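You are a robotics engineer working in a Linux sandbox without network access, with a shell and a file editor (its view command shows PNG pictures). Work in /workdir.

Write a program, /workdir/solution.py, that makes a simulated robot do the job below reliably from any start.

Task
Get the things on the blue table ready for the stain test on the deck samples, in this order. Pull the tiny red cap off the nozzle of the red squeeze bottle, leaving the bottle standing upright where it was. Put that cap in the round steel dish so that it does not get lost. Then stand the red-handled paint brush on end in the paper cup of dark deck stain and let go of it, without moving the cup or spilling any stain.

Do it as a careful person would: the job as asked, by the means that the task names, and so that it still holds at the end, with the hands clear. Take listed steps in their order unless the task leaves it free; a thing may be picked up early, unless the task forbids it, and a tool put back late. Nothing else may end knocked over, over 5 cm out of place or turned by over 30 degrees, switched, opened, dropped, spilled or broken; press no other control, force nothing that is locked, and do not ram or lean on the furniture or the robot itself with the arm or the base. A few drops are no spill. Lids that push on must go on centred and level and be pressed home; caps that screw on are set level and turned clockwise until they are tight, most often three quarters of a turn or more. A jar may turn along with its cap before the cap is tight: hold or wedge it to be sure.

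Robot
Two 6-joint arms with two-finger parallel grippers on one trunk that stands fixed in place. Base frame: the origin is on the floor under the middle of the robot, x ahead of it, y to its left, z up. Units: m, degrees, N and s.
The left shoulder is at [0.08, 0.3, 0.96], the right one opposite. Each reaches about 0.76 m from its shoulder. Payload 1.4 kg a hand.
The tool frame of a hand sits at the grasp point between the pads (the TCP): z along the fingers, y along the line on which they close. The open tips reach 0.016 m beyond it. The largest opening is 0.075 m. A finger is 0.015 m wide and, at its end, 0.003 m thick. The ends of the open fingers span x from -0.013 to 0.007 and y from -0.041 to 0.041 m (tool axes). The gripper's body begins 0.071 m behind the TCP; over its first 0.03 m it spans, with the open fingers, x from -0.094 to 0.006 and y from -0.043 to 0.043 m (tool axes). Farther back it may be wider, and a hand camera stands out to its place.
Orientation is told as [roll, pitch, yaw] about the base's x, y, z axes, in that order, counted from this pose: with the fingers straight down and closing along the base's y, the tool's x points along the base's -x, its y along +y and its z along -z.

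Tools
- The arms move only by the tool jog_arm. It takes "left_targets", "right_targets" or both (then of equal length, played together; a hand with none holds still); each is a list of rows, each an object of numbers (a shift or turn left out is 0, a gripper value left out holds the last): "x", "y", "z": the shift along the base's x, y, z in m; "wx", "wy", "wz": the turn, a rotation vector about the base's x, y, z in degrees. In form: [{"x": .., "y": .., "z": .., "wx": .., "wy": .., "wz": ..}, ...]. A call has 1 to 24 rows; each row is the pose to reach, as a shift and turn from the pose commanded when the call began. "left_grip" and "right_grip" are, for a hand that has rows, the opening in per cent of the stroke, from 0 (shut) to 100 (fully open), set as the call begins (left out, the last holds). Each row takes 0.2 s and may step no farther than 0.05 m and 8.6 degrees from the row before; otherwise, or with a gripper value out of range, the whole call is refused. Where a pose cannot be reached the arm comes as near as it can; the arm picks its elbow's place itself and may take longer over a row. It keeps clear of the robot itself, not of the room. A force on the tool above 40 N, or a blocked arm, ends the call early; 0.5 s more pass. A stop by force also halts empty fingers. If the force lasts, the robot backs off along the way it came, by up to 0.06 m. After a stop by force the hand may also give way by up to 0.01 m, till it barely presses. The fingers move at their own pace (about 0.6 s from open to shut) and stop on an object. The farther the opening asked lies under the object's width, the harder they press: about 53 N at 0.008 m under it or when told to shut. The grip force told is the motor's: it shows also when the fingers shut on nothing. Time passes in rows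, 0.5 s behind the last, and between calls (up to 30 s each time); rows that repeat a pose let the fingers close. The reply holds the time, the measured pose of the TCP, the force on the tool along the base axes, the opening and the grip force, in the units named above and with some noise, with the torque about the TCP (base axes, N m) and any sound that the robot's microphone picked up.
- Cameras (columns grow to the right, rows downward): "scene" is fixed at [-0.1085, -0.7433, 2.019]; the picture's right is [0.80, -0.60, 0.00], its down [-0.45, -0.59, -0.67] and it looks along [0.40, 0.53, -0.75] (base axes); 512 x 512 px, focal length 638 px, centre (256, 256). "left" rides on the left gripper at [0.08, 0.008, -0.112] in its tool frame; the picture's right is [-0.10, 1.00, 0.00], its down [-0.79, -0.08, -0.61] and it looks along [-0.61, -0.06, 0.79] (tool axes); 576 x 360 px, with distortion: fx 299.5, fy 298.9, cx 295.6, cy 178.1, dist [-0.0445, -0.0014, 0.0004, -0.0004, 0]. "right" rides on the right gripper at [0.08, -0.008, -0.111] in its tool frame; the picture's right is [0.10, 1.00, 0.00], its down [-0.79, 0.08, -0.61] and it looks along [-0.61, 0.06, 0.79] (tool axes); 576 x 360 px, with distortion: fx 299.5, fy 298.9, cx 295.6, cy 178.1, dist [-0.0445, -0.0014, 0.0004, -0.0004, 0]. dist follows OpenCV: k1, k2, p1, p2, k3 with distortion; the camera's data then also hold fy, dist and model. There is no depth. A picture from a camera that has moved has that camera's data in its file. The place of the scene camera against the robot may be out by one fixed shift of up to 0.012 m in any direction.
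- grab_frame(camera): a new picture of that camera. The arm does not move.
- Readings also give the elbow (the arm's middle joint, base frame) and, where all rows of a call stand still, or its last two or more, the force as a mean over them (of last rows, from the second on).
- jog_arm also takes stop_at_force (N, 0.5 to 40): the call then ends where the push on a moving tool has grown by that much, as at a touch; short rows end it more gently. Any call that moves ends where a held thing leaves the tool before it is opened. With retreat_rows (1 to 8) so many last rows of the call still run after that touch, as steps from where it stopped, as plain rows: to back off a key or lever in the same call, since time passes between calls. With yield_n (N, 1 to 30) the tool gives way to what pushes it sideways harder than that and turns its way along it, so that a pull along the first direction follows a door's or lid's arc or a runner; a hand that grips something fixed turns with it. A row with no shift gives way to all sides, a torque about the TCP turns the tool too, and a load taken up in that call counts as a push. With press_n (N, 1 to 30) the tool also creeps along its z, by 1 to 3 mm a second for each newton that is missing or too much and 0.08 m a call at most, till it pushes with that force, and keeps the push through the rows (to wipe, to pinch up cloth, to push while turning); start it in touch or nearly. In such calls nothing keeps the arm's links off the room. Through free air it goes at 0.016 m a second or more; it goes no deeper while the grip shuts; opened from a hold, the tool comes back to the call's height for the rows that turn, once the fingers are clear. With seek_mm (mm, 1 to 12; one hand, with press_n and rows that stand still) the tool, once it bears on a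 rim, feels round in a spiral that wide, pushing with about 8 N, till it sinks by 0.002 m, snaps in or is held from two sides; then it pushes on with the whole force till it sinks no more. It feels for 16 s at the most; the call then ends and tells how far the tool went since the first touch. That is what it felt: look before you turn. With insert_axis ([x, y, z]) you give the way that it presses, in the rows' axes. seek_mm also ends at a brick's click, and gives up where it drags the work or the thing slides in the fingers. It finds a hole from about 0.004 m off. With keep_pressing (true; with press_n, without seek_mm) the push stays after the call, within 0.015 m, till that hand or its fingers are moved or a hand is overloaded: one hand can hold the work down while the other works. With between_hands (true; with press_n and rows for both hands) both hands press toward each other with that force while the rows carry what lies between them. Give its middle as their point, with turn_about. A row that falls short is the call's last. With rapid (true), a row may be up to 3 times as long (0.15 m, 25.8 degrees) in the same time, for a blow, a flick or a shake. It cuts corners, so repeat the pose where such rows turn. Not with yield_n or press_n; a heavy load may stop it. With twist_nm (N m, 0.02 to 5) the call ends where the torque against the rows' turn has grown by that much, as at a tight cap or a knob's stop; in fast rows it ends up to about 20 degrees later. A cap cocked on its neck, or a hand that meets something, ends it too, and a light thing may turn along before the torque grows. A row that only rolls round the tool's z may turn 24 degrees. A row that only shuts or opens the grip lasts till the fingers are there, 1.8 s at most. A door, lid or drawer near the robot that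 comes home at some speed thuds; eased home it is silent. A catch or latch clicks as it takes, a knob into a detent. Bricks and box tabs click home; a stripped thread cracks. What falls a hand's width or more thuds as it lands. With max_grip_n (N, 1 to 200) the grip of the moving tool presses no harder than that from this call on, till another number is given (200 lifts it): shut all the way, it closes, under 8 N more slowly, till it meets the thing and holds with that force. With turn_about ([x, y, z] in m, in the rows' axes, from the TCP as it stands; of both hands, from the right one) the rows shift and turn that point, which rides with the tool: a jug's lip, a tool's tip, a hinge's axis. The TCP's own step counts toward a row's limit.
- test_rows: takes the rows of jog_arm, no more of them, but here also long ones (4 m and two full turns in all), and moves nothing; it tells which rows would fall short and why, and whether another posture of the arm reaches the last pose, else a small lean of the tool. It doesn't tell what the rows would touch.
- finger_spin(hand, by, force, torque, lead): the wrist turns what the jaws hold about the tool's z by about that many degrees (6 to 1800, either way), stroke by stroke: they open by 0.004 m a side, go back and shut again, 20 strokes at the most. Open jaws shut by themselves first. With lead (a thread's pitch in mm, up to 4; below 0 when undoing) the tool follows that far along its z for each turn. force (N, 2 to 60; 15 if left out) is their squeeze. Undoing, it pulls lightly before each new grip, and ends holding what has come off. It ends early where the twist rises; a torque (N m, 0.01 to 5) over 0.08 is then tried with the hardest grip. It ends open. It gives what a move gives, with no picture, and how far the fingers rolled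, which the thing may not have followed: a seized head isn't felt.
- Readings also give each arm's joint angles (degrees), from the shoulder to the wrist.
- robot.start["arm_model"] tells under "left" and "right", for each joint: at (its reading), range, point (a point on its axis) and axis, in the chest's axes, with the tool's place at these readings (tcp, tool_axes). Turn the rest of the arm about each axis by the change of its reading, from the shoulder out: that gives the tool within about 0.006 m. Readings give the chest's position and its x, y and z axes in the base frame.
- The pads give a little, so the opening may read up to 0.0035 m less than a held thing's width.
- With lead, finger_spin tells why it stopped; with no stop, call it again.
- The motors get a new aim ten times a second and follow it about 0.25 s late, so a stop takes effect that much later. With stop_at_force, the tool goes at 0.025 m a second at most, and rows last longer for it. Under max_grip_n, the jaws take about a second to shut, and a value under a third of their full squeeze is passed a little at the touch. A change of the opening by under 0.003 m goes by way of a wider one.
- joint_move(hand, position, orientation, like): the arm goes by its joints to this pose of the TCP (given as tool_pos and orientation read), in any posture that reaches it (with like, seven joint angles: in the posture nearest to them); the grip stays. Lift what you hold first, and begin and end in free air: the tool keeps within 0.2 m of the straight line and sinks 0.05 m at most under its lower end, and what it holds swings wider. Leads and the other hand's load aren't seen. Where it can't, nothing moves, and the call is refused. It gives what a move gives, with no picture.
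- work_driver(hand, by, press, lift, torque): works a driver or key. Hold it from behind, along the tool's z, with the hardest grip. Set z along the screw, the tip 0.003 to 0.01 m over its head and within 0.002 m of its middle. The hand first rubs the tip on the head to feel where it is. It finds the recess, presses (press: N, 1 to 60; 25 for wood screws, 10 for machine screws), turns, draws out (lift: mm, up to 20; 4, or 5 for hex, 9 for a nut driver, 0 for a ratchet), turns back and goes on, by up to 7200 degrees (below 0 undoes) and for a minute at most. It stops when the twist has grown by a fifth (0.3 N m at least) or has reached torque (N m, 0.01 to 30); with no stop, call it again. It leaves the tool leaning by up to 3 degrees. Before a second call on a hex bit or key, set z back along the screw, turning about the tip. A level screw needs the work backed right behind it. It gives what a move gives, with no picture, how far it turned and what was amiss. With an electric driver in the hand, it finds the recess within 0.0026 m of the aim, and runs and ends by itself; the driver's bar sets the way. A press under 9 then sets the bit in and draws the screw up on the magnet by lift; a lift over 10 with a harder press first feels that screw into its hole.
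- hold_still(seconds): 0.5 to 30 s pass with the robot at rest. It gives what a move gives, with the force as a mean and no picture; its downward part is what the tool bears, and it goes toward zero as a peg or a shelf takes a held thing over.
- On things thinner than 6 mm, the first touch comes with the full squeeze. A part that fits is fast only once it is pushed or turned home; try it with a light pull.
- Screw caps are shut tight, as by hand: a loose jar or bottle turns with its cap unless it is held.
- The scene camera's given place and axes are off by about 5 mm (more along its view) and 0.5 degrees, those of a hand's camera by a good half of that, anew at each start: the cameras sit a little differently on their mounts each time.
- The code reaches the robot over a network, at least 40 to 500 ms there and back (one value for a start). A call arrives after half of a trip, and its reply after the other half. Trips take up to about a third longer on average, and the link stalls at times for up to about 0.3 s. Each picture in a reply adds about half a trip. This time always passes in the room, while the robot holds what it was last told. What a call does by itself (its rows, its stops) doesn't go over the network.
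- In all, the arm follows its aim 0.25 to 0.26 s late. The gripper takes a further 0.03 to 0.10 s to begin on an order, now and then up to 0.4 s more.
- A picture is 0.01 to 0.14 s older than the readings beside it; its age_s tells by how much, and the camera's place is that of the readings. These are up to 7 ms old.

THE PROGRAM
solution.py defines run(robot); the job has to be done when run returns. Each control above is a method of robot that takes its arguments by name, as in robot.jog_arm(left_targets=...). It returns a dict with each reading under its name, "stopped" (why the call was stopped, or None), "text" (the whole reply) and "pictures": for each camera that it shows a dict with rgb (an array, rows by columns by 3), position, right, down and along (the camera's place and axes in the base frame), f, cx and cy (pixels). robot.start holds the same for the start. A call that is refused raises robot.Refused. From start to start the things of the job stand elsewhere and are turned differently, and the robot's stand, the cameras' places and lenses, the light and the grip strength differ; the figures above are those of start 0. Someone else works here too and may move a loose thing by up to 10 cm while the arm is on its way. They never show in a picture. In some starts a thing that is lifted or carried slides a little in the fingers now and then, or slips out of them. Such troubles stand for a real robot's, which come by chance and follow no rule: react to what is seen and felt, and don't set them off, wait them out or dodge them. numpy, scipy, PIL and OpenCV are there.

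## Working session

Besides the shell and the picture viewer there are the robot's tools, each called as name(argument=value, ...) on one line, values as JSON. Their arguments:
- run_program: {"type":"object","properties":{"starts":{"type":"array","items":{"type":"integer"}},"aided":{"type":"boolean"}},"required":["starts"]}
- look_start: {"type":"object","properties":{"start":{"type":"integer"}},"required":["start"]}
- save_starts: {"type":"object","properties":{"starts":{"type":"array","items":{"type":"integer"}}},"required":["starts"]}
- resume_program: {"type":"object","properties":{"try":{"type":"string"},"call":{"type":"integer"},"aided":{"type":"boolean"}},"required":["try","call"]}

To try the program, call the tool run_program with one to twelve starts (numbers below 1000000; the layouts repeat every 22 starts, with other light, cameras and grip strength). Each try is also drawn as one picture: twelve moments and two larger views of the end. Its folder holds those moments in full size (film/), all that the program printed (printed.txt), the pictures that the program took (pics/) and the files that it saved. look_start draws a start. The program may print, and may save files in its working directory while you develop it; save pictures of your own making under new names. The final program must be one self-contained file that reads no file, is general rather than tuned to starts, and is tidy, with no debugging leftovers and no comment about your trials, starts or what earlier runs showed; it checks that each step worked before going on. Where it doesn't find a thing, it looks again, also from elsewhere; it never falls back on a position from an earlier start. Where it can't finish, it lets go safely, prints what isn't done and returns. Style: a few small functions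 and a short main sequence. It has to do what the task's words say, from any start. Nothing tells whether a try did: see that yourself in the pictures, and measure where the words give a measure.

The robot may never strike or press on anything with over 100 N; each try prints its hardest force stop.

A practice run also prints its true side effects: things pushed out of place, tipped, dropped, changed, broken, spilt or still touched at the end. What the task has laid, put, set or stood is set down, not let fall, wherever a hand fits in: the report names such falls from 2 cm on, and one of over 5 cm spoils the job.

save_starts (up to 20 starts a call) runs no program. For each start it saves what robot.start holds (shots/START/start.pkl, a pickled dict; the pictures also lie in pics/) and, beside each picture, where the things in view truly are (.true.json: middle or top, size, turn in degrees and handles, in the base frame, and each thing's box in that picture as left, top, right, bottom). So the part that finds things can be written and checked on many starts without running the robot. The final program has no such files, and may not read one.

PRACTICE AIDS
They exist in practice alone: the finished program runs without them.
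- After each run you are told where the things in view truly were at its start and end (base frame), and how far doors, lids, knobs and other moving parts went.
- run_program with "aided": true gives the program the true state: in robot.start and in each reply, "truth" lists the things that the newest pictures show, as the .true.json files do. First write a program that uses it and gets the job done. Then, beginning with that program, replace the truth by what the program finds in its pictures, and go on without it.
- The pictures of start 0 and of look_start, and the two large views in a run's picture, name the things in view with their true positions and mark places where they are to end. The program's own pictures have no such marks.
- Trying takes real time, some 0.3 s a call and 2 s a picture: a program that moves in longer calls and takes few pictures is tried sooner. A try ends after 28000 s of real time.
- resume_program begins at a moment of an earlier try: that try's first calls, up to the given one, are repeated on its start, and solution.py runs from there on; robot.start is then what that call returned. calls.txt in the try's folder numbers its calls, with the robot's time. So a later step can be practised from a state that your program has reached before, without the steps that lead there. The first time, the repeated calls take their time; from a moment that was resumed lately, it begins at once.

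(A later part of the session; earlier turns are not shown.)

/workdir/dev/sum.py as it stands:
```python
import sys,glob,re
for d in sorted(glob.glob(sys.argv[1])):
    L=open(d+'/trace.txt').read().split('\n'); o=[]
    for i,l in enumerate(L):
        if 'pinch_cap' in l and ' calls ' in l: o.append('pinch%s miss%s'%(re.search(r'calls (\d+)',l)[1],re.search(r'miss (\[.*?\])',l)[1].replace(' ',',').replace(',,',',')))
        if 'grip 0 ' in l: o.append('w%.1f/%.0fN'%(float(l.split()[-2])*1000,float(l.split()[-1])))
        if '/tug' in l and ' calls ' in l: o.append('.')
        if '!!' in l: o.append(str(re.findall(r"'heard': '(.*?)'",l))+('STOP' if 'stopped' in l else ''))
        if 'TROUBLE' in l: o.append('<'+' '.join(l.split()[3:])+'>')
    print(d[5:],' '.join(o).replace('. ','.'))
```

```bash
cd /workdir; python3 dev/sum.py 'runs/033_*'; echo; sed -n '/^3[0-9] /,/^57 /p' runs/033_start84/trace.txt | cut -c1-170 | head -40; grep calibrate runs/033_start84/trace.txt
```

```text
033_start79 pinch1 miss[-0.5,-1.3,-0.2] w6.8/34N .........['pop'] .w23.9/52N
033_start80 pinch1 miss[,1.5,0.2,-0.6] w6.9/38N .['pop'] .['snap'] ..............<the cap did not come off> pinch5 miss[-0.2,-0.4,-1.1] w6.6/36N ...['pop'] ..w23.5/58N w24.0/58N
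033_start81 pinch1 miss[-0.6,-0.6,-0.5] w7.4/33N .........['pop'] .w23.8/50N w24.6/50N
033_start82 pinch3 miss[,0.2,-0.2,-1.2] w7.2/34N .['pop'] ...w24.0/52N
033_start83 pinch3 miss[,0.4,-0.1,-0.9] w7.0/35N ...['pop'] ..w24.4/52N
033_start84 pinch2 miss[-0.1,0.2,0.7] w6.7/37N ...['pop'] .['snap'] ...........['pop'] .<the cap did not come off> pinch0 miss[-0.9,-0.3,-0.8] w7.3/38N ....<the cap did not come off> pinch1 miss[-0.9,-0.4,-1.3] w7.5/27N ....<the cap did not come off> pinch0 miss[-0.6,-0.9,-0.3] w7.0/30N .....<the cap did not come off> pinch3 miss[-0.1,0.1,-1.6] w7.4/34N .....<the cap did not come off> pinch2 miss[,0.5,-0.1,-1.1] w7.3/31N ....<the cap did not come off>
033_start85 pinch0 miss[-0.2,-0.8,-1.6] w6.7/35N ['pop'] ....w24.0/55N w24.2/55N
033_start86 pinch2 miss[-0.5,-0.4,-0.1] w7.1/37N .['pop'] ...w23.8/56N w24.2/56N
033_start87 pinch7 miss[0.1,0.1,0.3] w7.1/38N ..['pop'] ..w23.8/58N
033_start88 pinch1 miss[,0.1,-0.8,0.3] w7.4/34N ..['pop'] ...w24.2/53N []STOP <the right arm was stopped: stopped in row 14 (right hand): the arm was blocked; the commanded pose is now the measured one> []STOP <the right arm was stopped: stopped in row 13 (right hand): the arm was blocked; the commanded pose is now the measured one> <the cup has been moved>
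033_start90 pinch5 miss[,0.5,0.3,-5.5] w7.6/34N .['pop'] ..w23.7/57N

31 pull_cap/watch/locate ['bottle'] [[1.0], [1.0]] d [[-0.0, -0.0, 0.0]] [-0.3  0.1  0.6  1.   0.4 -1.2]
32 pull_cap left calls 1 miss [-1.2 -0.9 -1.4] [-0.1 -0.1 -0. ] F [-7.3, 1.2, -2.3] t 62.4 w 0.0451
34 pull_cap/watch/locate ['bottle'] [[0.97], [0.95]] d [[0.1, -0.2, 0.0]] [-0.3  0.2  0.5  1.   0.4 -1.4]
36 pull_cap/pinch_cap left calls 2 miss [-0.1  0.2  0.7] [-0.1 -0.1  0. ] F [-5.4, 0.9, -1.1] t 65.4 w 0.0451
37 pull_cap/pinch_cap left grip 0 0.0067 36.6
38 pull_cap/tug left calls 1 miss [-0.2 -0.3 -3.6] [0.1 0.5 0.1] F [0.7, -0.2, 0.1] t 71.3 w 0.0067
39 pull_cap/tug left calls 1 miss [ 0.  -0.  -3.9] [0.  0.4 0.1] F [-3.5, 2.1, -0.6] t 72.5 w 0.0067
40 pull_cap/tug left calls 1 miss [-0.8 -0.9 -3.7] [ 0.1  0.6 -0.1] F [-1.4, -0.7, -1.4] t 73.7 w 0.0067
41 !! pull_cap/tug/move/move/follow/jog {'heard': 'pop'}
41 pull_cap/tug left calls 1 miss [-0.3  0.4 -3.9] [0.1 0.7 0.1] F [-3.2, 1.5, -2.5] t 74.9 w 0.0067
42 !! pull_cap/tug/move/move/follow/jog {'heard': 'snap'}
42 pull_cap/tug left calls 1 miss [ -0.3   0.1 -11.5] [ 0.6  1.8 -0.1] F [-5.5, 2.2, -4.8] t 76.4 w 0.0067
43 pull_cap/tug left calls 1 miss [ 0.2  0.  -4.2] [ 0.3  0.9 -0. ] F [-3.2, 0.4, -0.1] t 77.7 w 0.0067
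44 pull_cap/tug left calls 1 miss [ 0.4  0.7 -3.4] [ 0.2  0.8 -0. ] F [-1.8, 0.5, -2.1] t 78.9 w 0.0067
45 pull_cap/tug left calls 1 miss [ 0.5  0.7 -3.9] [ 0.3  0.8 -0. ] F [-1.8, 0.0, -3.1] t 80.1 w 0.0067
46 pull_cap/tug left calls 1 miss [ 0.2 -0.1 -3.5] [0.3 0.5 0.2] F [2.5, -0.6, 0.6] t 81.3 w 0.0067
47 pull_cap/tug left calls 1 miss [ 0.5  0.4 -4.4] [0.1 0.5 0.1] F [-3.1, 0.2, -4.0] t 82.5 w 0.0067
48 pull_cap/tug left calls 1 miss [ 0.6  0.4 -3.8] [0.2 0.5 0.1] F [-6.2, 1.3, -5.1] t 83.6 w 0.0067
49 pull_cap/tug left calls 1 miss [ 0.2 -0.4 -3.3] [0.  0.4 0.1] F [-1.6, 0.3, -4.2] t 84.8 w 0.0067
50 pull_cap/tug left calls 1 miss [ 0.3 -0.1 -3.7] [0.2 0.4 0.1] F [-2.1, 0.9, -4.4] t 86.0 w 0.0067
51 pull_cap/tug left calls 1 miss [ 0.2 -1.2 -2.6] [0.  0.3 0. ] F [-4.3, 1.5, -7.2] t 87.2 w 0.0067
52 pull_cap/tug left calls 1 miss [ 1.   0.3 -1.2] [-0.1 -0.1  0.1] F [-3.8, 1.4, -5.6] t 88.4 w 0.0067
54 !! pull_cap/tug/move/move/settle/follow/jog {'heard': 'pop'}
55 pull_cap/tug left calls 3 miss [ 0.5  1.  22.7] [-1.1 -4.4  0.1] F [5.4, -2.6, 3.3] t 91.8 w 0.0067
56 pull_cap/tug/let_go left grip 0.045 0.0446 0.0
56 TROUBLE pull_cap/tug the cap did not come off
57 stand_clear/lift left calls 1 miss [-7.4  2.9 15.4] [-0.5 -1.6  0. ] F [-7.6, 2.7, -6.0] t 96.8 w 0.0446
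5 survey/look_around/calibrate ['finger', 'finger'] [[0.93, 0.87]] d [[0.0, 0.0, 0.0], [0.0, 0.0, 0.0]] [-2.9 -0.3  4.7]
13 survey/look_around/calibrate ['finger', 'finger'] [[0.88, 0.91]] d [[0.0, 0.0, 0.0], [0.0, 0.0, 0.0]] [-2.9 -1.8  4.1]
```

```bash
cd /workdir; grep -n "stand_brush\|stand_clear\|TROUBLE\|!!\|brush_in" runs/033_start88/trace.txt | cut -d: -f2- | sed 's/stand_brush\///' | cut -c1-200 | grep -v "refresh/locate"
```

```text
40 !! pull_cap/tug/move/move/follow/jog {'heard': 'pop'}
60 fetch_brush/pick_brush/reach_down right grip 0.06 0.0601 0.1
64 fetch_brush/pick_brush/reach_down/watch/locate ['brush'] [[1.0], [0.92]] d [[-0.9, 0.2, 0.0]] [-0.1  1.2 -0.9  0.2  1.5 -1.4]
66 fetch_brush/pick_brush/reach_down right calls 2 miss [ 2.1  0.7 -0.1] [-0.3 -0.   0.3] F [0.0, 0.2, 1.3] t 112.0 w 0.0601
68 fetch_brush/pick_brush/reach_down/watch/locate ['brush'] [[0.96], [0.76]] d [[0.5, -0.2, 0.0]] [-0.3  1.2 -1.1  0.2  1.  -1.4]
69 fetch_brush/pick_brush/reach_down right calls 1 miss [-1.2  1.5 -0.8] [0.2 0.1 0.1] F [-0.3, 0.3, 1.7] t 114.0 w 0.0601
71 fetch_brush/pick_brush/reach_down/watch/locate ['brush'] [[0.94], [0.67]] d [[-0.0, 0.1, 0.0]] [-0.5  1.2 -1.2  0.2  0.3 -1.4]
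72 fetch_brush/pick_brush/reach_down right calls 1 miss [ 0.6 -0.9  1.4] [0.3 0.3 0.1] F [-0.5, 0.9, 1.5] t 116.0 w 0.0601
73 fetch_brush/pick_brush right grip 0 0.0242 53.1
81 dip_brush/watch/locate ['cup'] [[0.61], [0.91]] d [[0.0, -0.3, 0.0]] [ 0.3 -1.1  1.  -1.4 -0.5 -2.2]
82 dip_brush/locate ['brush'] [[0.59], [0.4], [0.86]] d [[-0.6, 6.2, 3.6]] [ 0.1  1.2 -1.6 -0.2  0.2 -1.4] (array([ 1.8, -0.9, -3.1]), array([ 0. ,  1.2, -0.4]))
85 dip_brush right calls 3 miss [ 0.1 -0.4 -1.5] [0.2 0.1 0.2] F [1.5, 0.1, -2.1] t 143.3 w 0.0242
87 dip_brush/watch/locate ['cup'] [[0.71], [0.91]] d [[-0.7, -0.2, 0.0]] [ 0.3 -1.1  1.1 -1.3 -0.6 -2.1]
88 dip_brush/locate ['brush'] [[0.76], [0.37], [0.88]] d [[0.5, 0.6, -2.2]] [ 0.2  1.4 -1.6 -0.3  0.3 -1.4] (array([ 1.9, -0.8, -3.9]), array([ 2.7,  1.3, -0.1]))
91 dip_brush right calls 3 miss [-0.8 -0.2  1.2] [ 0.  -0.4 -0. ] F [-1.5, -0.1, -2.8] t 148.7 w 0.0242
93 dip_brush/watch/locate ['cup'] [[0.66], [0.68]] d [[1.0, 0.1, 0.0]] [ 0.2 -1.9  1.1 -0.8 -0.6 -2. ]
94 dip_brush/locate ['brush'] [[0.67], [0.24], [0.91]] d [[0.0, 1.3, 8.7]] [ 0.3  0.9 -1.9 -0.2  0.4 -1.7] (array([ 0.4, -0.7, -2.4]), array([ 3.6,  1.3, -0. ]))
96 dip_brush right calls 2 miss [-0.4  0.4  0.2] [-0.1 -0.1  0.3] F [-2.2, -0.2, 0.1] t 153.8 w 0.0242
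98 dip_brush/watch/locate ['cup'] [[0.64], [0.56]] d [[-0.1, -0.0, 0.0]] [ 0.2 -2.2  1.2 -0.4 -0.6 -1.9]
99 dip_brush/locate ['brush'] [[0.7], [0.24], [0.92]] d [[-1.2, -1.1, 0.2]] [ 0.2  0.5 -1.7  0.1  0.4 -1.9] (array([ 0.2, -0.5, -1.8]), array([3.3, 1.2, 0. ]))
105 dip_brush right calls 6 miss [0.8 0.5 4.1] [ 0.3 -1.2  0. ] F [-0.4, -0.5, 3.6] t 161.6 w 0.0243
107 dip_brush/watch/locate ['cup'] [[0.74], [0.57]] d [[0.7, 0.1, 0.0]] [ 0.2 -2.7  1.2 -0.1 -0.5 -1.9]
108 dip_brush/locate ['brush'] [[0.62], [0.25], [0.45]] d [[-0.2, -1.8, 9.4]] [ 0.1 -0.  -2.1 -0.1  0.4 -2.1] (array([ 0.8, -1. , -2.8]), array([ 1.8,  1.4, -0.3]))
110 dip_brush right calls 2 miss [ 5.5 -0.5 19.1] [ 0.2 -3.9 -0. ] F [-4.8, -0.7, 4.2] t 165.9 w 0.0243
111 !! dip_brush/move/move/follow/jog {'stopped': 'stopped in row 14 (right hand): the arm was blocked; the commanded pose is now the measured one'}
111 TROUBLE dip_brush/move/move/follow/jog the right arm was stopped: stopped in row 14 (right hand): the arm was blocked; the commanded pose is now the measured one
112 stand_clear left grip 0.045 0.0444 0.0
113 stand_clear/lift right calls 1 miss [ -3.9  -0.  -11.1] [-0.2  2.2  0. ] F [-9.1, -0.8, -8.0] t 174.8 w 0.0242
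121 dip_brush/watch/locate ['cup'] [[0.69], [0.85]] d [[0.4, -0.1, 0.0]] [ 0.3 -2.5  1.4  0.1 -0.4 -2.1]
122 dip_brush/locate ['brush'] [[0.71], [0.12], [0.77]] d [[-7.8, 6.6, -8.7]] [ 0.8  0.3 -1.7  0.3  0.5 -1.9] (array([  3. ,  -0.2, -21.5]), array([4.3, 7.3, 0.1]))
126 dip_brush right calls 4 miss [-1.  -0.1  0.3] [ 0.  -0.3 -0. ] F [0.8, 0.4, -2.4] t 198.1 w 0.0242
128 dip_brush/watch/locate ['cup'] [[0.66], [0.57]] d [[2.0, 0.0, 0.0]] [ 0.3 -2.8  1.3  0.2 -0.4 -2.1]
129 dip_brush/locate ['brush'] [[0.71], [0.2], [0.86]] d [[-0.4, 2.6, 3.2]] [ 1.1  0.2 -1.9  0.3  0.6 -2.1] (array([  3.2,  -1.1, -21.5]), array([ 4.7,  7.3, -0.3]))
131 dip_brush right calls 2 miss [-1.4 -0.8  2.7] [-0.  -0.6 -0.1] F [-0.5, 0.7, 1.2] t 203.7 w 0.0242
133 dip_brush/watch/locate ['cup'] [[0.69], [0.51]] d [[-2.0, -0.0, 0.0]] [ 0.3 -2.7  1.4  0.3 -0.4 -2.1]
134 dip_brush/locate ['brush'] [[0.71], [0.23], [0.92]] d [[4.9, -7.8, 0.2]] [ 0.3  0.3 -1.7  0.5  0.8 -2.2] (array([ -1. ,  -0.4, -14.9]), array([ 3.7,  6.4, -0.2]))
135 dip_brush right calls 1 miss [ 1.  -1.9  0.2] [ 0.3 -0.2  0.3] F [-0.3, -1.3, 0.4] t 207.4 w 0.0242
137 dip_brush/watch/locate ['cup'] [[0.61], [0.52]] d [[0.4, 0.0, 0.0]] [ 0.3 -2.8  1.4  0.3 -0.4 -2.1]
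138 dip_brush/locate ['brush'] [[0.7], [0.27], [0.83]] d [[0.1, -3.7, -0.4]] [-0.  -0.2 -1.   0.8  0.9 -2.4] (array([ -3.4,  -0.6, -10.7]), array([ 3.7,  5.8, -0.3]))
142 dip_brush right calls 4 miss [1.1 0.3 6.9] [-0.1 -1.8  0.1] F [1.7, -1.0, 0.9] t 213.7 w 0.0242
144 dip_brush/watch/locate ['cup'] [[0.69], [0.67]] d [[0.1, 0.1, 0.0]] [ 0.3 -2.8  1.4  0.4 -0.4 -2.1]
145 dip_brush/locate ['brush'] [[0.61], [0.27], [0.37]] d [[-0.9, -0.6, 4.6]] [-0.1 -0.6 -1.3  0.7  0.9 -2.5] (array([ -1.6,  -1.3, -10.6]), array([ 3. ,  5.4, -0.5]))
148 dip_brush right calls 3 miss [ 4.8  0.  16.5] [ 0.1 -3.5  0.1] F [-3.2, -0.8, 7.8] t 219.1 w 0.0242
149 !! dip_brush/move/move/follow/jog {'stopped': 'stopped in row 13 (right hand): the arm was blocked; the commanded pose is now the measured one'}
149 TROUBLE dip_brush/move/move/follow/jog the right arm was stopped: stopped in row 13 (right hand): the arm was blocked; the commanded pose is now the measured one
150 stand_clear/lift right calls 1 miss [ -3.7  -0.6 -14.3] [-0.2  2.7  0.1] F [-8.0, -0.9, -5.4] t 226.2 w 0.024
158 dip_brush/watch/locate ['cup'] [[0.67], [0.77]] d [[-0.1, -0.0, 0.0]] [ 0.3 -2.6  1.4  0.1 -0.4 -2.2]
159 dip_brush/locate ['brush'] [[0.5], [0.27], [0.74]] d [[-4.2, 1.9, -9.4]] [ 0.3  0.6 -1.7  0.2  1.1 -2.3] (array([  1.7,  -0.3, -31.7]), array([ 4.4, 11.5, -0.2]))
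159 dip_brush/locate/find ['brush'] [[0.75]] d [[-1.7, 4.0, -0.8]] (array([ 0.7,  5.6, -3.1]), array([0.4, 1. , 0.6]))
159 dip_brush/locate ['brush'] [[0.55], [0.3], [0.31]] d [[9.4, -10.6, -3.1]] [-0.2  0.3 -1.4  0.7  1.  -3. ] (array([-4.3, -8.2,  8.3]), array([ 3. , -1.7,  0.3]))
162 dip_brush right calls 3 miss [2.5 1.  1.3] [-0.2  1.7 -0.2] F [5.5, 0.5, 0.6] t 250.9 w 0.024
164 dip_brush/watch/locate ['cup'] [[0.65], [0.59]] d [[-0.4, 0.0, 0.0]] [ 0.4 -2.   1.3 -0.5 -0.4 -2.2]
165 dip_brush/locate ['brush'] [[0.57], [0.38], [0.67]] d [[0.1, 3.2, -4.5]] [ 0.5  1.2 -1.9  0.2  1.1 -2.5] (array([ -3.3, -13.6,   2. ]), array([ 1.4, -0.7, -0.2]))
169 dip_brush right calls 4 miss [-1.2 -0.1 -0.1] [-0.  -0.2 -0.2] F [-2.7, -0.5, -0.5] t 257.3 w 0.024
171 dip_brush/watch/locate ['cup'] [[0.67], [0.59]] d [[1.0, -0.0, 0.0]] [ 0.4 -2.4  1.2 -0.4 -0.4 -2.3]
172 dip_brush/locate ['brush'] [[0.65], [0.23], [0.8]] d [[2.5, -4.7, 10.7]] [-0.   0.5 -1.6  0.3  1.2 -2.5] (array([ -9.1, -14.4,   8.4]), array([-0.7, -1.1, -0.6]))
175 dip_brush right calls 3 miss [-0.2 -0.4 -0.6] [-0.  -0.2 -0.1] F [0.6, -0.6, 1.4] t 263.5 w 0.024
177 dip_brush/watch/locate ['cup'] [[0.63], [0.64]] d [[-1.4, 0.6, 0.0]] [ 0.4 -1.6  1.3 -0.8 -0.4 -2.3]
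178 dip_brush/locate ['brush'] [[0.68], [0.45], [0.59]] d [[-3.1, 1.7, -10.1]] [ 0.2  0.7 -1.2  0.4  1.2 -2.4] (array([ -5.5, -14.6,   4.8]), array([-0.7, -0.9, -0.5]))
179 dip_brush right calls 1 miss [0.5 0.5 1.2] [0.1 0.1 0.1] F [-0.4, -2.3, 2.7] t 266.2 w 0.024
181 dip_brush/watch/locate ['cup'] [[0.67], [0.63]] d [[1.1, -0.7, 0.0]] [ 0.4 -2.3  1.1 -0.6 -0.4 -2.2]
182 dip_brush/locate ['brush'] [[0.65], [0.32], [0.31]] d [[-0.7, -1.0, 12.4]] [ 0.1 -0.1 -1.7  0.1  1.2 -2.5] (array([ -4.5, -16.2,   5.7]), array([-1.1, -1.3, -1. ]))
185 dip_brush right calls 3 miss [ 1.3 -0.1 15.6] [-0.  -3.8 -0. ] F [-5.4, -0.1, 5.6] t 271.6 w 0.024
186 dip_brush right calls 1 miss [10.   0.3 15.7] [ 0.3 -3.1 -0.1] F [-7.5, -0.3, 4.4] t 274.9 w 0.0241
187 dip_brush/let_go right grip 0.075 0.075 0.1
188 dip_brush right calls 1 miss [ -1.6  -0.7 -28.7] [-0.2  4.1 -0.4] F [6.1, 0.1, -0.3] t 278.8 w 0.075
191 dip_brush/watch/locate ['cup'] [[0.68], [0.95]] d [[-24.8, 11.6, 0.0]] [ 0.3 -2.6  1.1 -0.4 -0.3 -2.3]
191 TROUBLE dip_brush/watch the cup has been moved
194 brush_in_cup True
```

View /workdir/runs/033_start88/film.png

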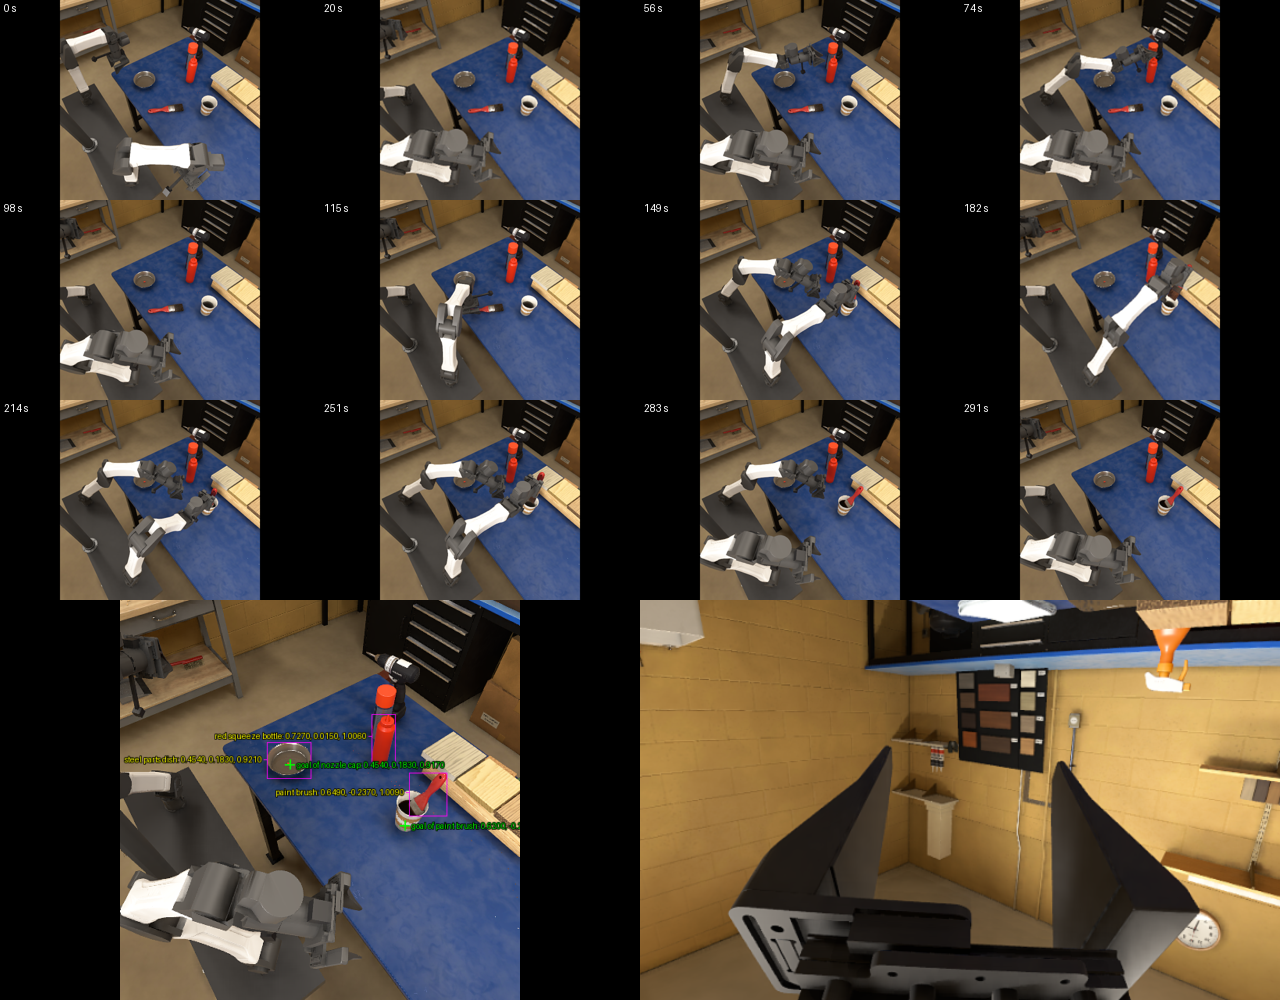

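```bash
cd /workdir && wc -l src/*.py dev/*.py && cat src/a_geom.py src/b_shapes.py src/c_vision.py
```

```text
   65 src/a_geom.py
   64 src/b_shapes.py
  242 src/c_vision.py
  203 src/d_robot.py
  167 src/e_bench.py
  139 src/f_plans.py
  258 src/g_steps.py
   22 dev/band.py
    8 dev/cam.py
   53 dev/debug.py
   12 dev/e1.py
   19 dev/e10.py
   13 dev/e2.py
   17 dev/e3.py
    7 dev/e4.py
   15 dev/e5.py
   15 dev/e6.py
   17 dev/e7.py
   17 dev/e8.py
   20 dev/e9.py
   10 dev/ed.py
   44 dev/exp_lib.py
   36 dev/kin.py
   35 dev/load.py
   18 dev/ls.py
   22 dev/play.py
   13 dev/sheet.py
   10 dev/steps.py
   10 dev/sum.py
   19 dev/t1.py
   19 dev/t10.py
   21 dev/t11.py
    6 dev/t12.py
   17 dev/t13.py
   15 dev/t14.py
   21 dev/t15.py
   10 dev/t2.py
    8 dev/t3.py
   10 dev/t4.py
   22 dev/t5.py
    5 dev/t6.py
   72 dev/t7.py
   17 dev/t8.py
   45 dev/t9.py
   27 dev/tplan.py
 1905 total
"""Uncap the squeeze bottle, put the cap in the dish, stand the brush in the cup of stain.

The arms' readings are off by several degrees, so every grasp and every placement is steered by
fitting the outlines of the known things to the camera pictures. Poses are 4x4 matrices.
"""
import itertools

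import cv2
import numpy as np
from numpy.linalg import inv, norm
from scipy.optimize import least_squares

TABLE = 0.9
X, Y, Z = np.eye(3)
DEG = np.pi / 180


class Trouble(Exception):
    """A step did not go as planned."""


# ---------------------------------------------------------------- geometry

def turn(vector):
    return cv2.Rodrigues(np.asarray(vector, float))[0]


def turn_vector(R):
    return cv2.Rodrigues(np.ascontiguousarray(R))[0].ravel()


def pose(p=(0, 0, 0), R=np.eye(3)):
    T = np.eye(4)
    T[:3, :3], T[:3, 3] = R, p
    return T


def apply(T, points):
    return np.asarray(points) @ T[:3, :3].T + T[:3, 3]


def nudge(T, shift=(0, 0, 0), rotation=(0, 0, 0), about=None):
    """T turned about a point (its own origin by default) and shifted, both in base axes."""
    about = T[:3, 3] if about is None else about
    R = turn(rotation)
    return pose(about + R @ (T[:3, 3] - about) + shift, R @ T[:3, :3])


def unit(v):
    return v / np.maximum(norm(v, axis=-1, keepdims=True), 1e-9)


def place(T):
    return T[:3, 3]


def heading(v):
    return np.arctan2(v[1], v[0])


def aim(yaw, pitch):
    """Tool axes with the fingers raised from straight down by pitch, toward the heading yaw."""
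    return turn(yaw * Z) @ turn(-pitch * Y) @ np.diag([-1.0, 1, -1])


# ---------------------------------------------------------------- the things

class Shape:
    """Rings of points stacked along z (m), the colour of each stretch, and a ring where the colour changes."""

    def __init__(self, rings, colours, seam=None):
        fine, self.colours = [rings[0]], []
        for low, high, colour in zip(rings, rings[1:], colours):
            steps = int(abs(high[0, 2] - low[0, 2]) / 0.008) + 1
            fine += list(np.linspace(low, high, steps + 1)[1:])
            self.colours += [colour] * steps
        self.rings = np.array(fine)
        self.middle = self.rings.mean((0, 1))
        self.radius, self.height = self.rings[..., 1].max(), self.rings[..., 2].max()
        self.seam = seam and self.colours.index(seam)


def oval_shape(rows, squareness=2, seam=None):
    """Rows of z, half width (y) and half thickness (x) in mm, and the colour from there on."""
    angle = np.arange(40) * np.pi / 20
    c, s = (np.sign(v) * np.abs(v) ** (2 / squareness) for v in (np.cos(angle), np.sin(angle)))
    rings = [np.stack([thick * c, wide * s, z + 0 * c], -1) / 1000 for z, wide, thick, _ in rows]
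    return Shape(rings, [row[3] for row in rows], seam)


def round_shape(profile, colour):
    return oval_shape([(z, r, r, colour) for z, r in profile])


def finger_shape(side):
    sections = [(16, 5.8, -7, 2.8), (-15.4, 9, -28.9, 5.7), (-45, 9, -47.8, 18)]
    rings = [np.array([[low, 0, z], [high, 0, z], [low, side * thick, z], [high, side * 2.8, z]]) / 1000
             for z, low, high, thick in sections]
    return Shape(rings, ["dull"] * 2)


FINGERS = {side: finger_shape(side) for side in (-1, 1)}
BOTTLE_PROFILE = [(0, 24.5), (4, 28.5), (162, 28.5), (165.6, 28.1), (171, 23.8), (174, 20), (174.1, 21.5),
                  (188.5, 21.3), (189.5, 20.7), (189.6, 7.2), (213.1, 2.4)]
CAP_PROFILE = [(0, 4.3), (1.9, 4.3), (2, 4), (11.4, 3.2)]
BOTTLE = round_shape(BOTTLE_PROFILE, "red")
CAPPED_BOTTLE = round_shape(BOTTLE_PROFILE + [(213.2 + z, r) for z, r in CAP_PROFILE], "red")
CAP = round_shape(CAP_PROFILE, "red")
DISH = round_shape([(39.6, 75), (41.6, 75)], "warm")
CUP = round_shape([(0, 30.5), (107.5, 43.3), (108.5, 45.2), (111.5, 45.2)], "warm")
HEAD_PROFILE = [(0, 25, 5, "dark"), (5, 26.5, 7.5, "dark"), (58, 26, 9, "warm")]
HANDLE_PROFILE = [(z, wide, thick, "red") for z, wide, thick in [
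    (92.6, 25.9, 8), (93, 23, 6.6), (105, 21.3, 6), (112, 19, 6), (124, 13.4, 5.8), (132, 10.6, 5.4), (142, 9.5, 5.3),
    (154, 10.7, 5.4), (180, 14.6, 6.1), (192, 15, 6), (207, 13.5, 5.8), (214, 11.6, 5.4), (219, 7.2, 4.1),
    (222, 1.4, 1.7)]]
BRUSH = oval_shape(HEAD_PROFILE + HANDLE_PROFILE, 3, seam="red")
HANDLE = oval_shape(HANDLE_PROFILE, 3)


def standing(xy):
    return pose([xy[0], xy[1], TABLE])


def lying(xy, yaw):
    """Pose of the brush flat on the table, its middle at xy and its bristles toward yaw."""
    R = turn(yaw * Z) @ turn(-90 * DEG * Y)
    return pose(np.array([xy[0], xy[1], TABLE + 0.008]) - 0.111 * R[:, 2], R)


# ---------------------------------------------------------------- seeing

def ramp(values, low, high):
    return np.clip((values - low) / (high - low), 0, 1)


class Part:
    """Something whose pose has an error for the fits to find; spread is how large that may be."""

    def __init__(self, spread):
        self.error, self.spread = np.zeros(6), np.array(spread, float)

    def corrected(self, T):
        return nudge(T, self.error[:3], self.error[3:])


class View(Part):
    """An undistorted picture with its colour maps, taken by an eye (the scene camera or an arm)."""

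    def __init__(self, picture, eye=None):
        super().__init__([0.0007] * 3 + [0.1 * DEG] * 3)
        self.eye = eye
        self.T = pose(picture["position"], np.array([picture[k] for k in ("right", "down", "along")]).T)
        self.f = np.array([picture["f"], picture.get("fy", picture["f"])])
        self.centre = np.array([picture["cx"], picture["cy"]])
        self.rgb = np.asarray(picture["rgb"], np.float32)
        if "dist" in picture:
            K = np.array([[self.f[0], 0, self.centre[0]], [0, self.f[1], self.centre[1]], [0, 0, 1]])
            self.rgb = cv2.undistort(self.rgb, K, np.array(picture["dist"], float))
        self.size = np.array(self.rgb.shape[1::-1])
        self.clear = np.pad(np.ones(self.size[::-1] - 6, np.uint8), 3)
        smooth = cv2.GaussianBlur(self.rgb, (0, 0), 0.6)
        self.tone = np.sqrt(smooth / 255)
        r, g, b = smooth.transpose(2, 0, 1)
        red = ramp((r - g - np.abs(g - b)) / (r + 20), 0.1, 0.4)
        warm = ramp((r - b) / (r + b + 20), -0.25, 0) * (1 - red)
        self.maps = {"red": red, "warm": warm, "dark": warm * (1 - ramp(r, 110, 190)),
                     "dull": 1 - ramp(np.abs(r - b), 25, 70)}

    def camera(self):
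        return self.corrected(self.eye.camera(self))

    def project(self, points):
        """Pixels of points given in the camera's frame."""
        return points[..., :2] / np.maximum(points[..., 2:], 0.01) * self.f + self.centre

    def hide(self, points):
        """Leave out the part of the picture that these points (camera frame) enclose."""
        hull = cv2.convexHull(np.rint(self.project(points)).astype(np.int32))
        cv2.fillConvexPoly(self.clear, hull, 0)

    def shows(self, pixels):
        at = np.clip(np.rint(pixels), 0, self.size - 1).astype(int)
        return self.clear[at[..., 1], at[..., 0]] > 0

    def sample(self, colours, pixels):
        """For each row of pixels, how much they look like that row's colour."""
        values = np.zeros(pixels.shape[:-1])
        for colour in set(colours):
            rows = colours == colour
            values[rows] = lookup(self.maps[colour], pixels[rows])
        return values

    def edge(self, colours, inner, outer):
        """How much these pairs of pixels look like the inside and outside of a thing of that colour."""
        step = norm(lookup(self.tone, inner) - lookup(self.tone, outer), axis=-1)
        return self.sample(colours, inner) * (1 - 0.6 * self.sample(colours, outer)) * step / (step + 0.08) * 1.3


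def lookup(image, pixels):
    if not pixels.size:
        return np.zeros(pixels.shape[:-1] + image.shape[2:])
    return cv2.remap(image, pixels.astype(np.float32), None, cv2.INTER_LINEAR, borderMode=cv2.BORDER_REPLICATE)


def outline(view, shape, T):
    """Edge points (own frame), their outward normals, lengths and colours for a shape at T (camera frame)."""
    seen = apply(T, shape.rings)
    pixels = np.clip(view.project(seen), -3000, 3000).astype(np.float32)
    covered = np.zeros((1024, 1024), np.uint8)
    origin = np.maximum(pixels.min((0, 1)), -100) - 4
    zoom = 1000 / max((np.minimum(pixels.max((0, 1)), view.size + 100) - origin).max() + 4, 100)
    starts, ends, colours = [], [], []
    for i, colour in enumerate(shape.colours):
        if seen[i:i + 2, :, 2].min() > 0.03:
            flat = pixels[i:i + 2].reshape(-1, 2)
            hull = cv2.convexHull(flat, returnPoints=False).ravel()
            cv2.fillConvexPoly(covered, np.rint((flat[hull] - origin) * zoom).astype(np.int32), 1)
            corners = shape.rings[i:i + 2].reshape(-1, 3)[hull]
            starts += list(corners)
            ends += list(np.roll(corners, -1, 0))
            colours += [colour] * len(hull)
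    count = len(starts)
    if shape.seam:
        ring = seen[shape.seam]
        facing = (unit(ring - ring.mean(0)) * unit(ring)).sum(1) < -0.1
        corners = shape.rings[shape.seam]
        starts += list(np.roll(corners, -1, 0)[facing])
        ends += list(corners[facing])
        colours += [shape.colours[shape.seam]] * facing.sum()
    starts, ends = np.reshape(starts, (-1, 3)), np.reshape(ends, (-1, 3))
    points = (starts + ends) / 2
    along = view.project(apply(T, ends)) - view.project(apply(T, starts))
    normals = unit(along[:, ::-1] * [1, -1])
    at = np.clip(np.rint((view.project(apply(T, points)) - origin) * zoom + 2 * normals), 0, 1023).astype(int)
    keep = (covered[at[:, 1], at[:, 0]] == 0) | (np.arange(len(points)) >= count)
    return points[keep], normals[keep], norm(along, axis=1)[keep], np.array(colours)[keep]


def enough(lengths):
    """The length of outline (pixels) that has to be in view to tell a thing by."""
    return max(min(0.7 * lengths.sum(), 300), 1)


def match_edges(view, shape, T, reach):
    """Where the picture has the shape's edges: points, normals, found pixels, weights, share found."""
    points, normals, lengths, colours = outline(view, shape, T)
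    pixels, needed = view.project(apply(T, points)), enough(lengths)
    keep = view.shows(pixels + 4 * normals) & view.shows(pixels - 4 * normals)
    points, normals, lengths, colours, pixels = (a[keep] for a in (points, normals, lengths, colours, pixels))
    steps = np.arange(-reach - 2, reach + 2.1, 0.5)
    lines = pixels[:, None] + steps[:, None] * normals[:, None]
    drop = view.edge(colours, lines[:, :-8], lines[:, 8:])
    best = (drop * (1 - 0.4 * (steps[4:-4] / reach) ** 2)).argmax(1)
    rows = np.arange(len(points))
    window = best[:, None] + np.arange(9)
    rgb = lookup(view.rgb, lines[rows[:, None], window])
    slope = np.maximum((np.diff(rgb, axis=1) * (rgb[:, -1:] - rgb[:, :1])).sum(-1), 0) ** 2 + 1e-6
    offset = (slope * (steps[window[:, 1:]] - 0.25)).sum(1) / slope.sum(1)
    strength = ramp(drop[rows, best], 0.2, 0.5)
    share = (strength * lengths * (np.abs(offset) < 1.6)).sum() / max(lengths.sum(), needed)
    return points, normals, pixels + offset[:, None] * normals, np.sqrt(strength * np.minimum(lengths, 12) / 4), share


def scan(view, shape, T, shifts):
    """How well the shape's outline fits the picture at T moved by each of the shifts (camera frame)."""
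    points, normals, lengths, colours = outline(view, shape, T)
    near = (np.abs(view.project(apply(T, points)) - view.size / 2) < view.size / 2 + 30).all(1)
    needed, lengths = enough(lengths), lengths * near
    if lengths.sum() < 20:
        return np.zeros(len(shifts))
    picks = np.searchsorted(np.cumsum(lengths), (np.arange(70) + 0.5) / 70 * lengths.sum())
    seen = apply(T, points[picks])[:, None] + shifts
    pixels = view.project(seen)
    margin = normals[picks, None] * np.clip(0.004 * view.f[0] / np.maximum(seen[..., 2:], 0.01), 2, 10)
    visible = view.shows(pixels)
    edges = view.edge(colours[picks], pixels - margin, pixels + margin)
    return (edges * visible).sum(0) / np.maximum(visible.sum(0), 70 * needed / lengths.sum())


def search(view, shape, poses, spots):
    """The best of the poses, moved to the best of the spots, and its score."""
    to_camera = inv(view.camera())
    picks = np.linspace(0, len(shape.colours) - 1, 8).astype(int)
    best = 0, None
    for T in poses:
        axis = apply(T, shape.rings[picks].mean(1))
        pixels = view.project(apply(to_camera, axis[:, None] + spots))
        visible = view.shows(pixels)
        match = (view.sample(np.array(shape.colours)[picks], pixels) * visible).sum(0)
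        likely = spots[match > 0.55 * np.maximum(visible.sum(0), 1)]
        tiles = np.floor(likely[:, :2] / 0.06) @ [1, 100]
        for tile in set(tiles):
            group = likely[tiles == tile]
            middle = group.mean(0)
            scores = scan(view, shape, to_camera @ nudge(T, middle), (group - middle) @ to_camera[:3, :3].T)
            if scores.max() > best[0]:
                best = scores.max(), nudge(T, group[scores.argmax()])
    return best


def red_specks(view, height):
    """Places at that height where the view shows something as red and as small as the cap.

    Each comes with the share of its surroundings that is bare table.
    """
    count, labels, stats, centres = cv2.connectedComponentsWithStats((view.maps["red"] > 0.4) * view.clear)
    camera, angles = view.camera(), np.arange(0, 360, 15) * DEG
    circle = np.c_[np.cos(angles), np.sin(angles)]
    specks = []
    for i in range(1, count):
        ray = camera[:3, :3] @ np.r_[(centres[i] - view.centre) / view.f, 1]
        depth = (height - camera[2, 3]) / min(ray[2], -1e-6)
        if stats[i, 4] > 5 and 30e-6 < stats[i, 4] * depth ** 2 / view.f.prod() / norm(ray) < 220e-6:
            r, g, b = view.rgb[labels == i].T
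            around = lookup(view.rgb, centres[i] + 0.016 / depth * view.f * circle[None])[0]
            if ((r - np.maximum(g, b)) / (r + 10)).max() > 0.48:
                specks.append((place(camera) + depth * ray, (around[:, 2] > 1.2 * around[:, 0]).mean()))
    return specks


def grid(*spans):
    """All combinations of the values from -half to half in the given steps, one (half, step) an axis."""
    axes = [np.arange(-round(half / step), round(half / step) + 1) * step for half, step in spans]
    return np.array(list(itertools.product(*axes)))


def align(view, things, slack):
    """The things' poses in the camera's frame, swung together by up to slack pixels to suit the picture."""
    swings = grid((slack, 2), (slack, 2), (0, 1)) / view.f[0]
    poses = [inv(view.camera()) @ thing.pose() for thing in things]
    scores = sum(scan(view, thing.shape, T, np.cross(swings, apply(T, thing.shape.middle))) ** 2
                 for thing, T in zip(things, poses))
    swing = swings[(scores * (1 - 0.2 * (norm(swings, axis=1) * view.f[0] / slack) ** 2)).argmax()]
    return [pose(R=turn(swing)) @ T for T in poses]


def fit(views, things, parts, slack=12):
    """Change the errors of the parts, each within about its spread, till the things' outlines suit the views.

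    Returns, for each view and thing, the share of the outline that the picture bears out.
    """
    before = np.array([part.error for part in parts])
    spread = np.array([part.spread for part in parts], float)
    pairs = list(itertools.product(views, things))

    def poses():
        return [A @ B for A, B in itertools.product([inv(v.camera()) for v in views], [t.pose() for t in things])]

    def match(starts, reach):
        return [match_edges(view, thing.shape, T, reach) for (view, thing), T in zip(pairs, starts)]

    def misfit(x, matches, scale):
        change = np.zeros(spread.shape)
        change[spread > 0] = x
        for part, error in zip(parts, before + change * spread):
            part.error = error
        rows = [x]
        for (view, _), T, (points, normals, found, weights, _) in zip(pairs, poses(), matches):
            miss = ((view.project(apply(T, points)) - found) * normals).sum(1)
            rows.append(weights * np.sign(miss) * scale * np.sqrt(np.log1p((miss / scale) ** 2)))
        return np.concatenate(rows)

    x = np.zeros((spread > 0).sum())
    starts = [T for view in views for T in align(view, things, slack)]
    for reach in (8, 6, 4, 3, 2):
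        x = least_squares(misfit, x, args=(match(starts, reach), reach / 3), method="lm", max_nfev=8 * len(x)).x
        misfit(x, [], 1)
        starts = poses()
    return np.reshape([m[4] for m in match(starts, 2)], (len(views), len(things)))
```

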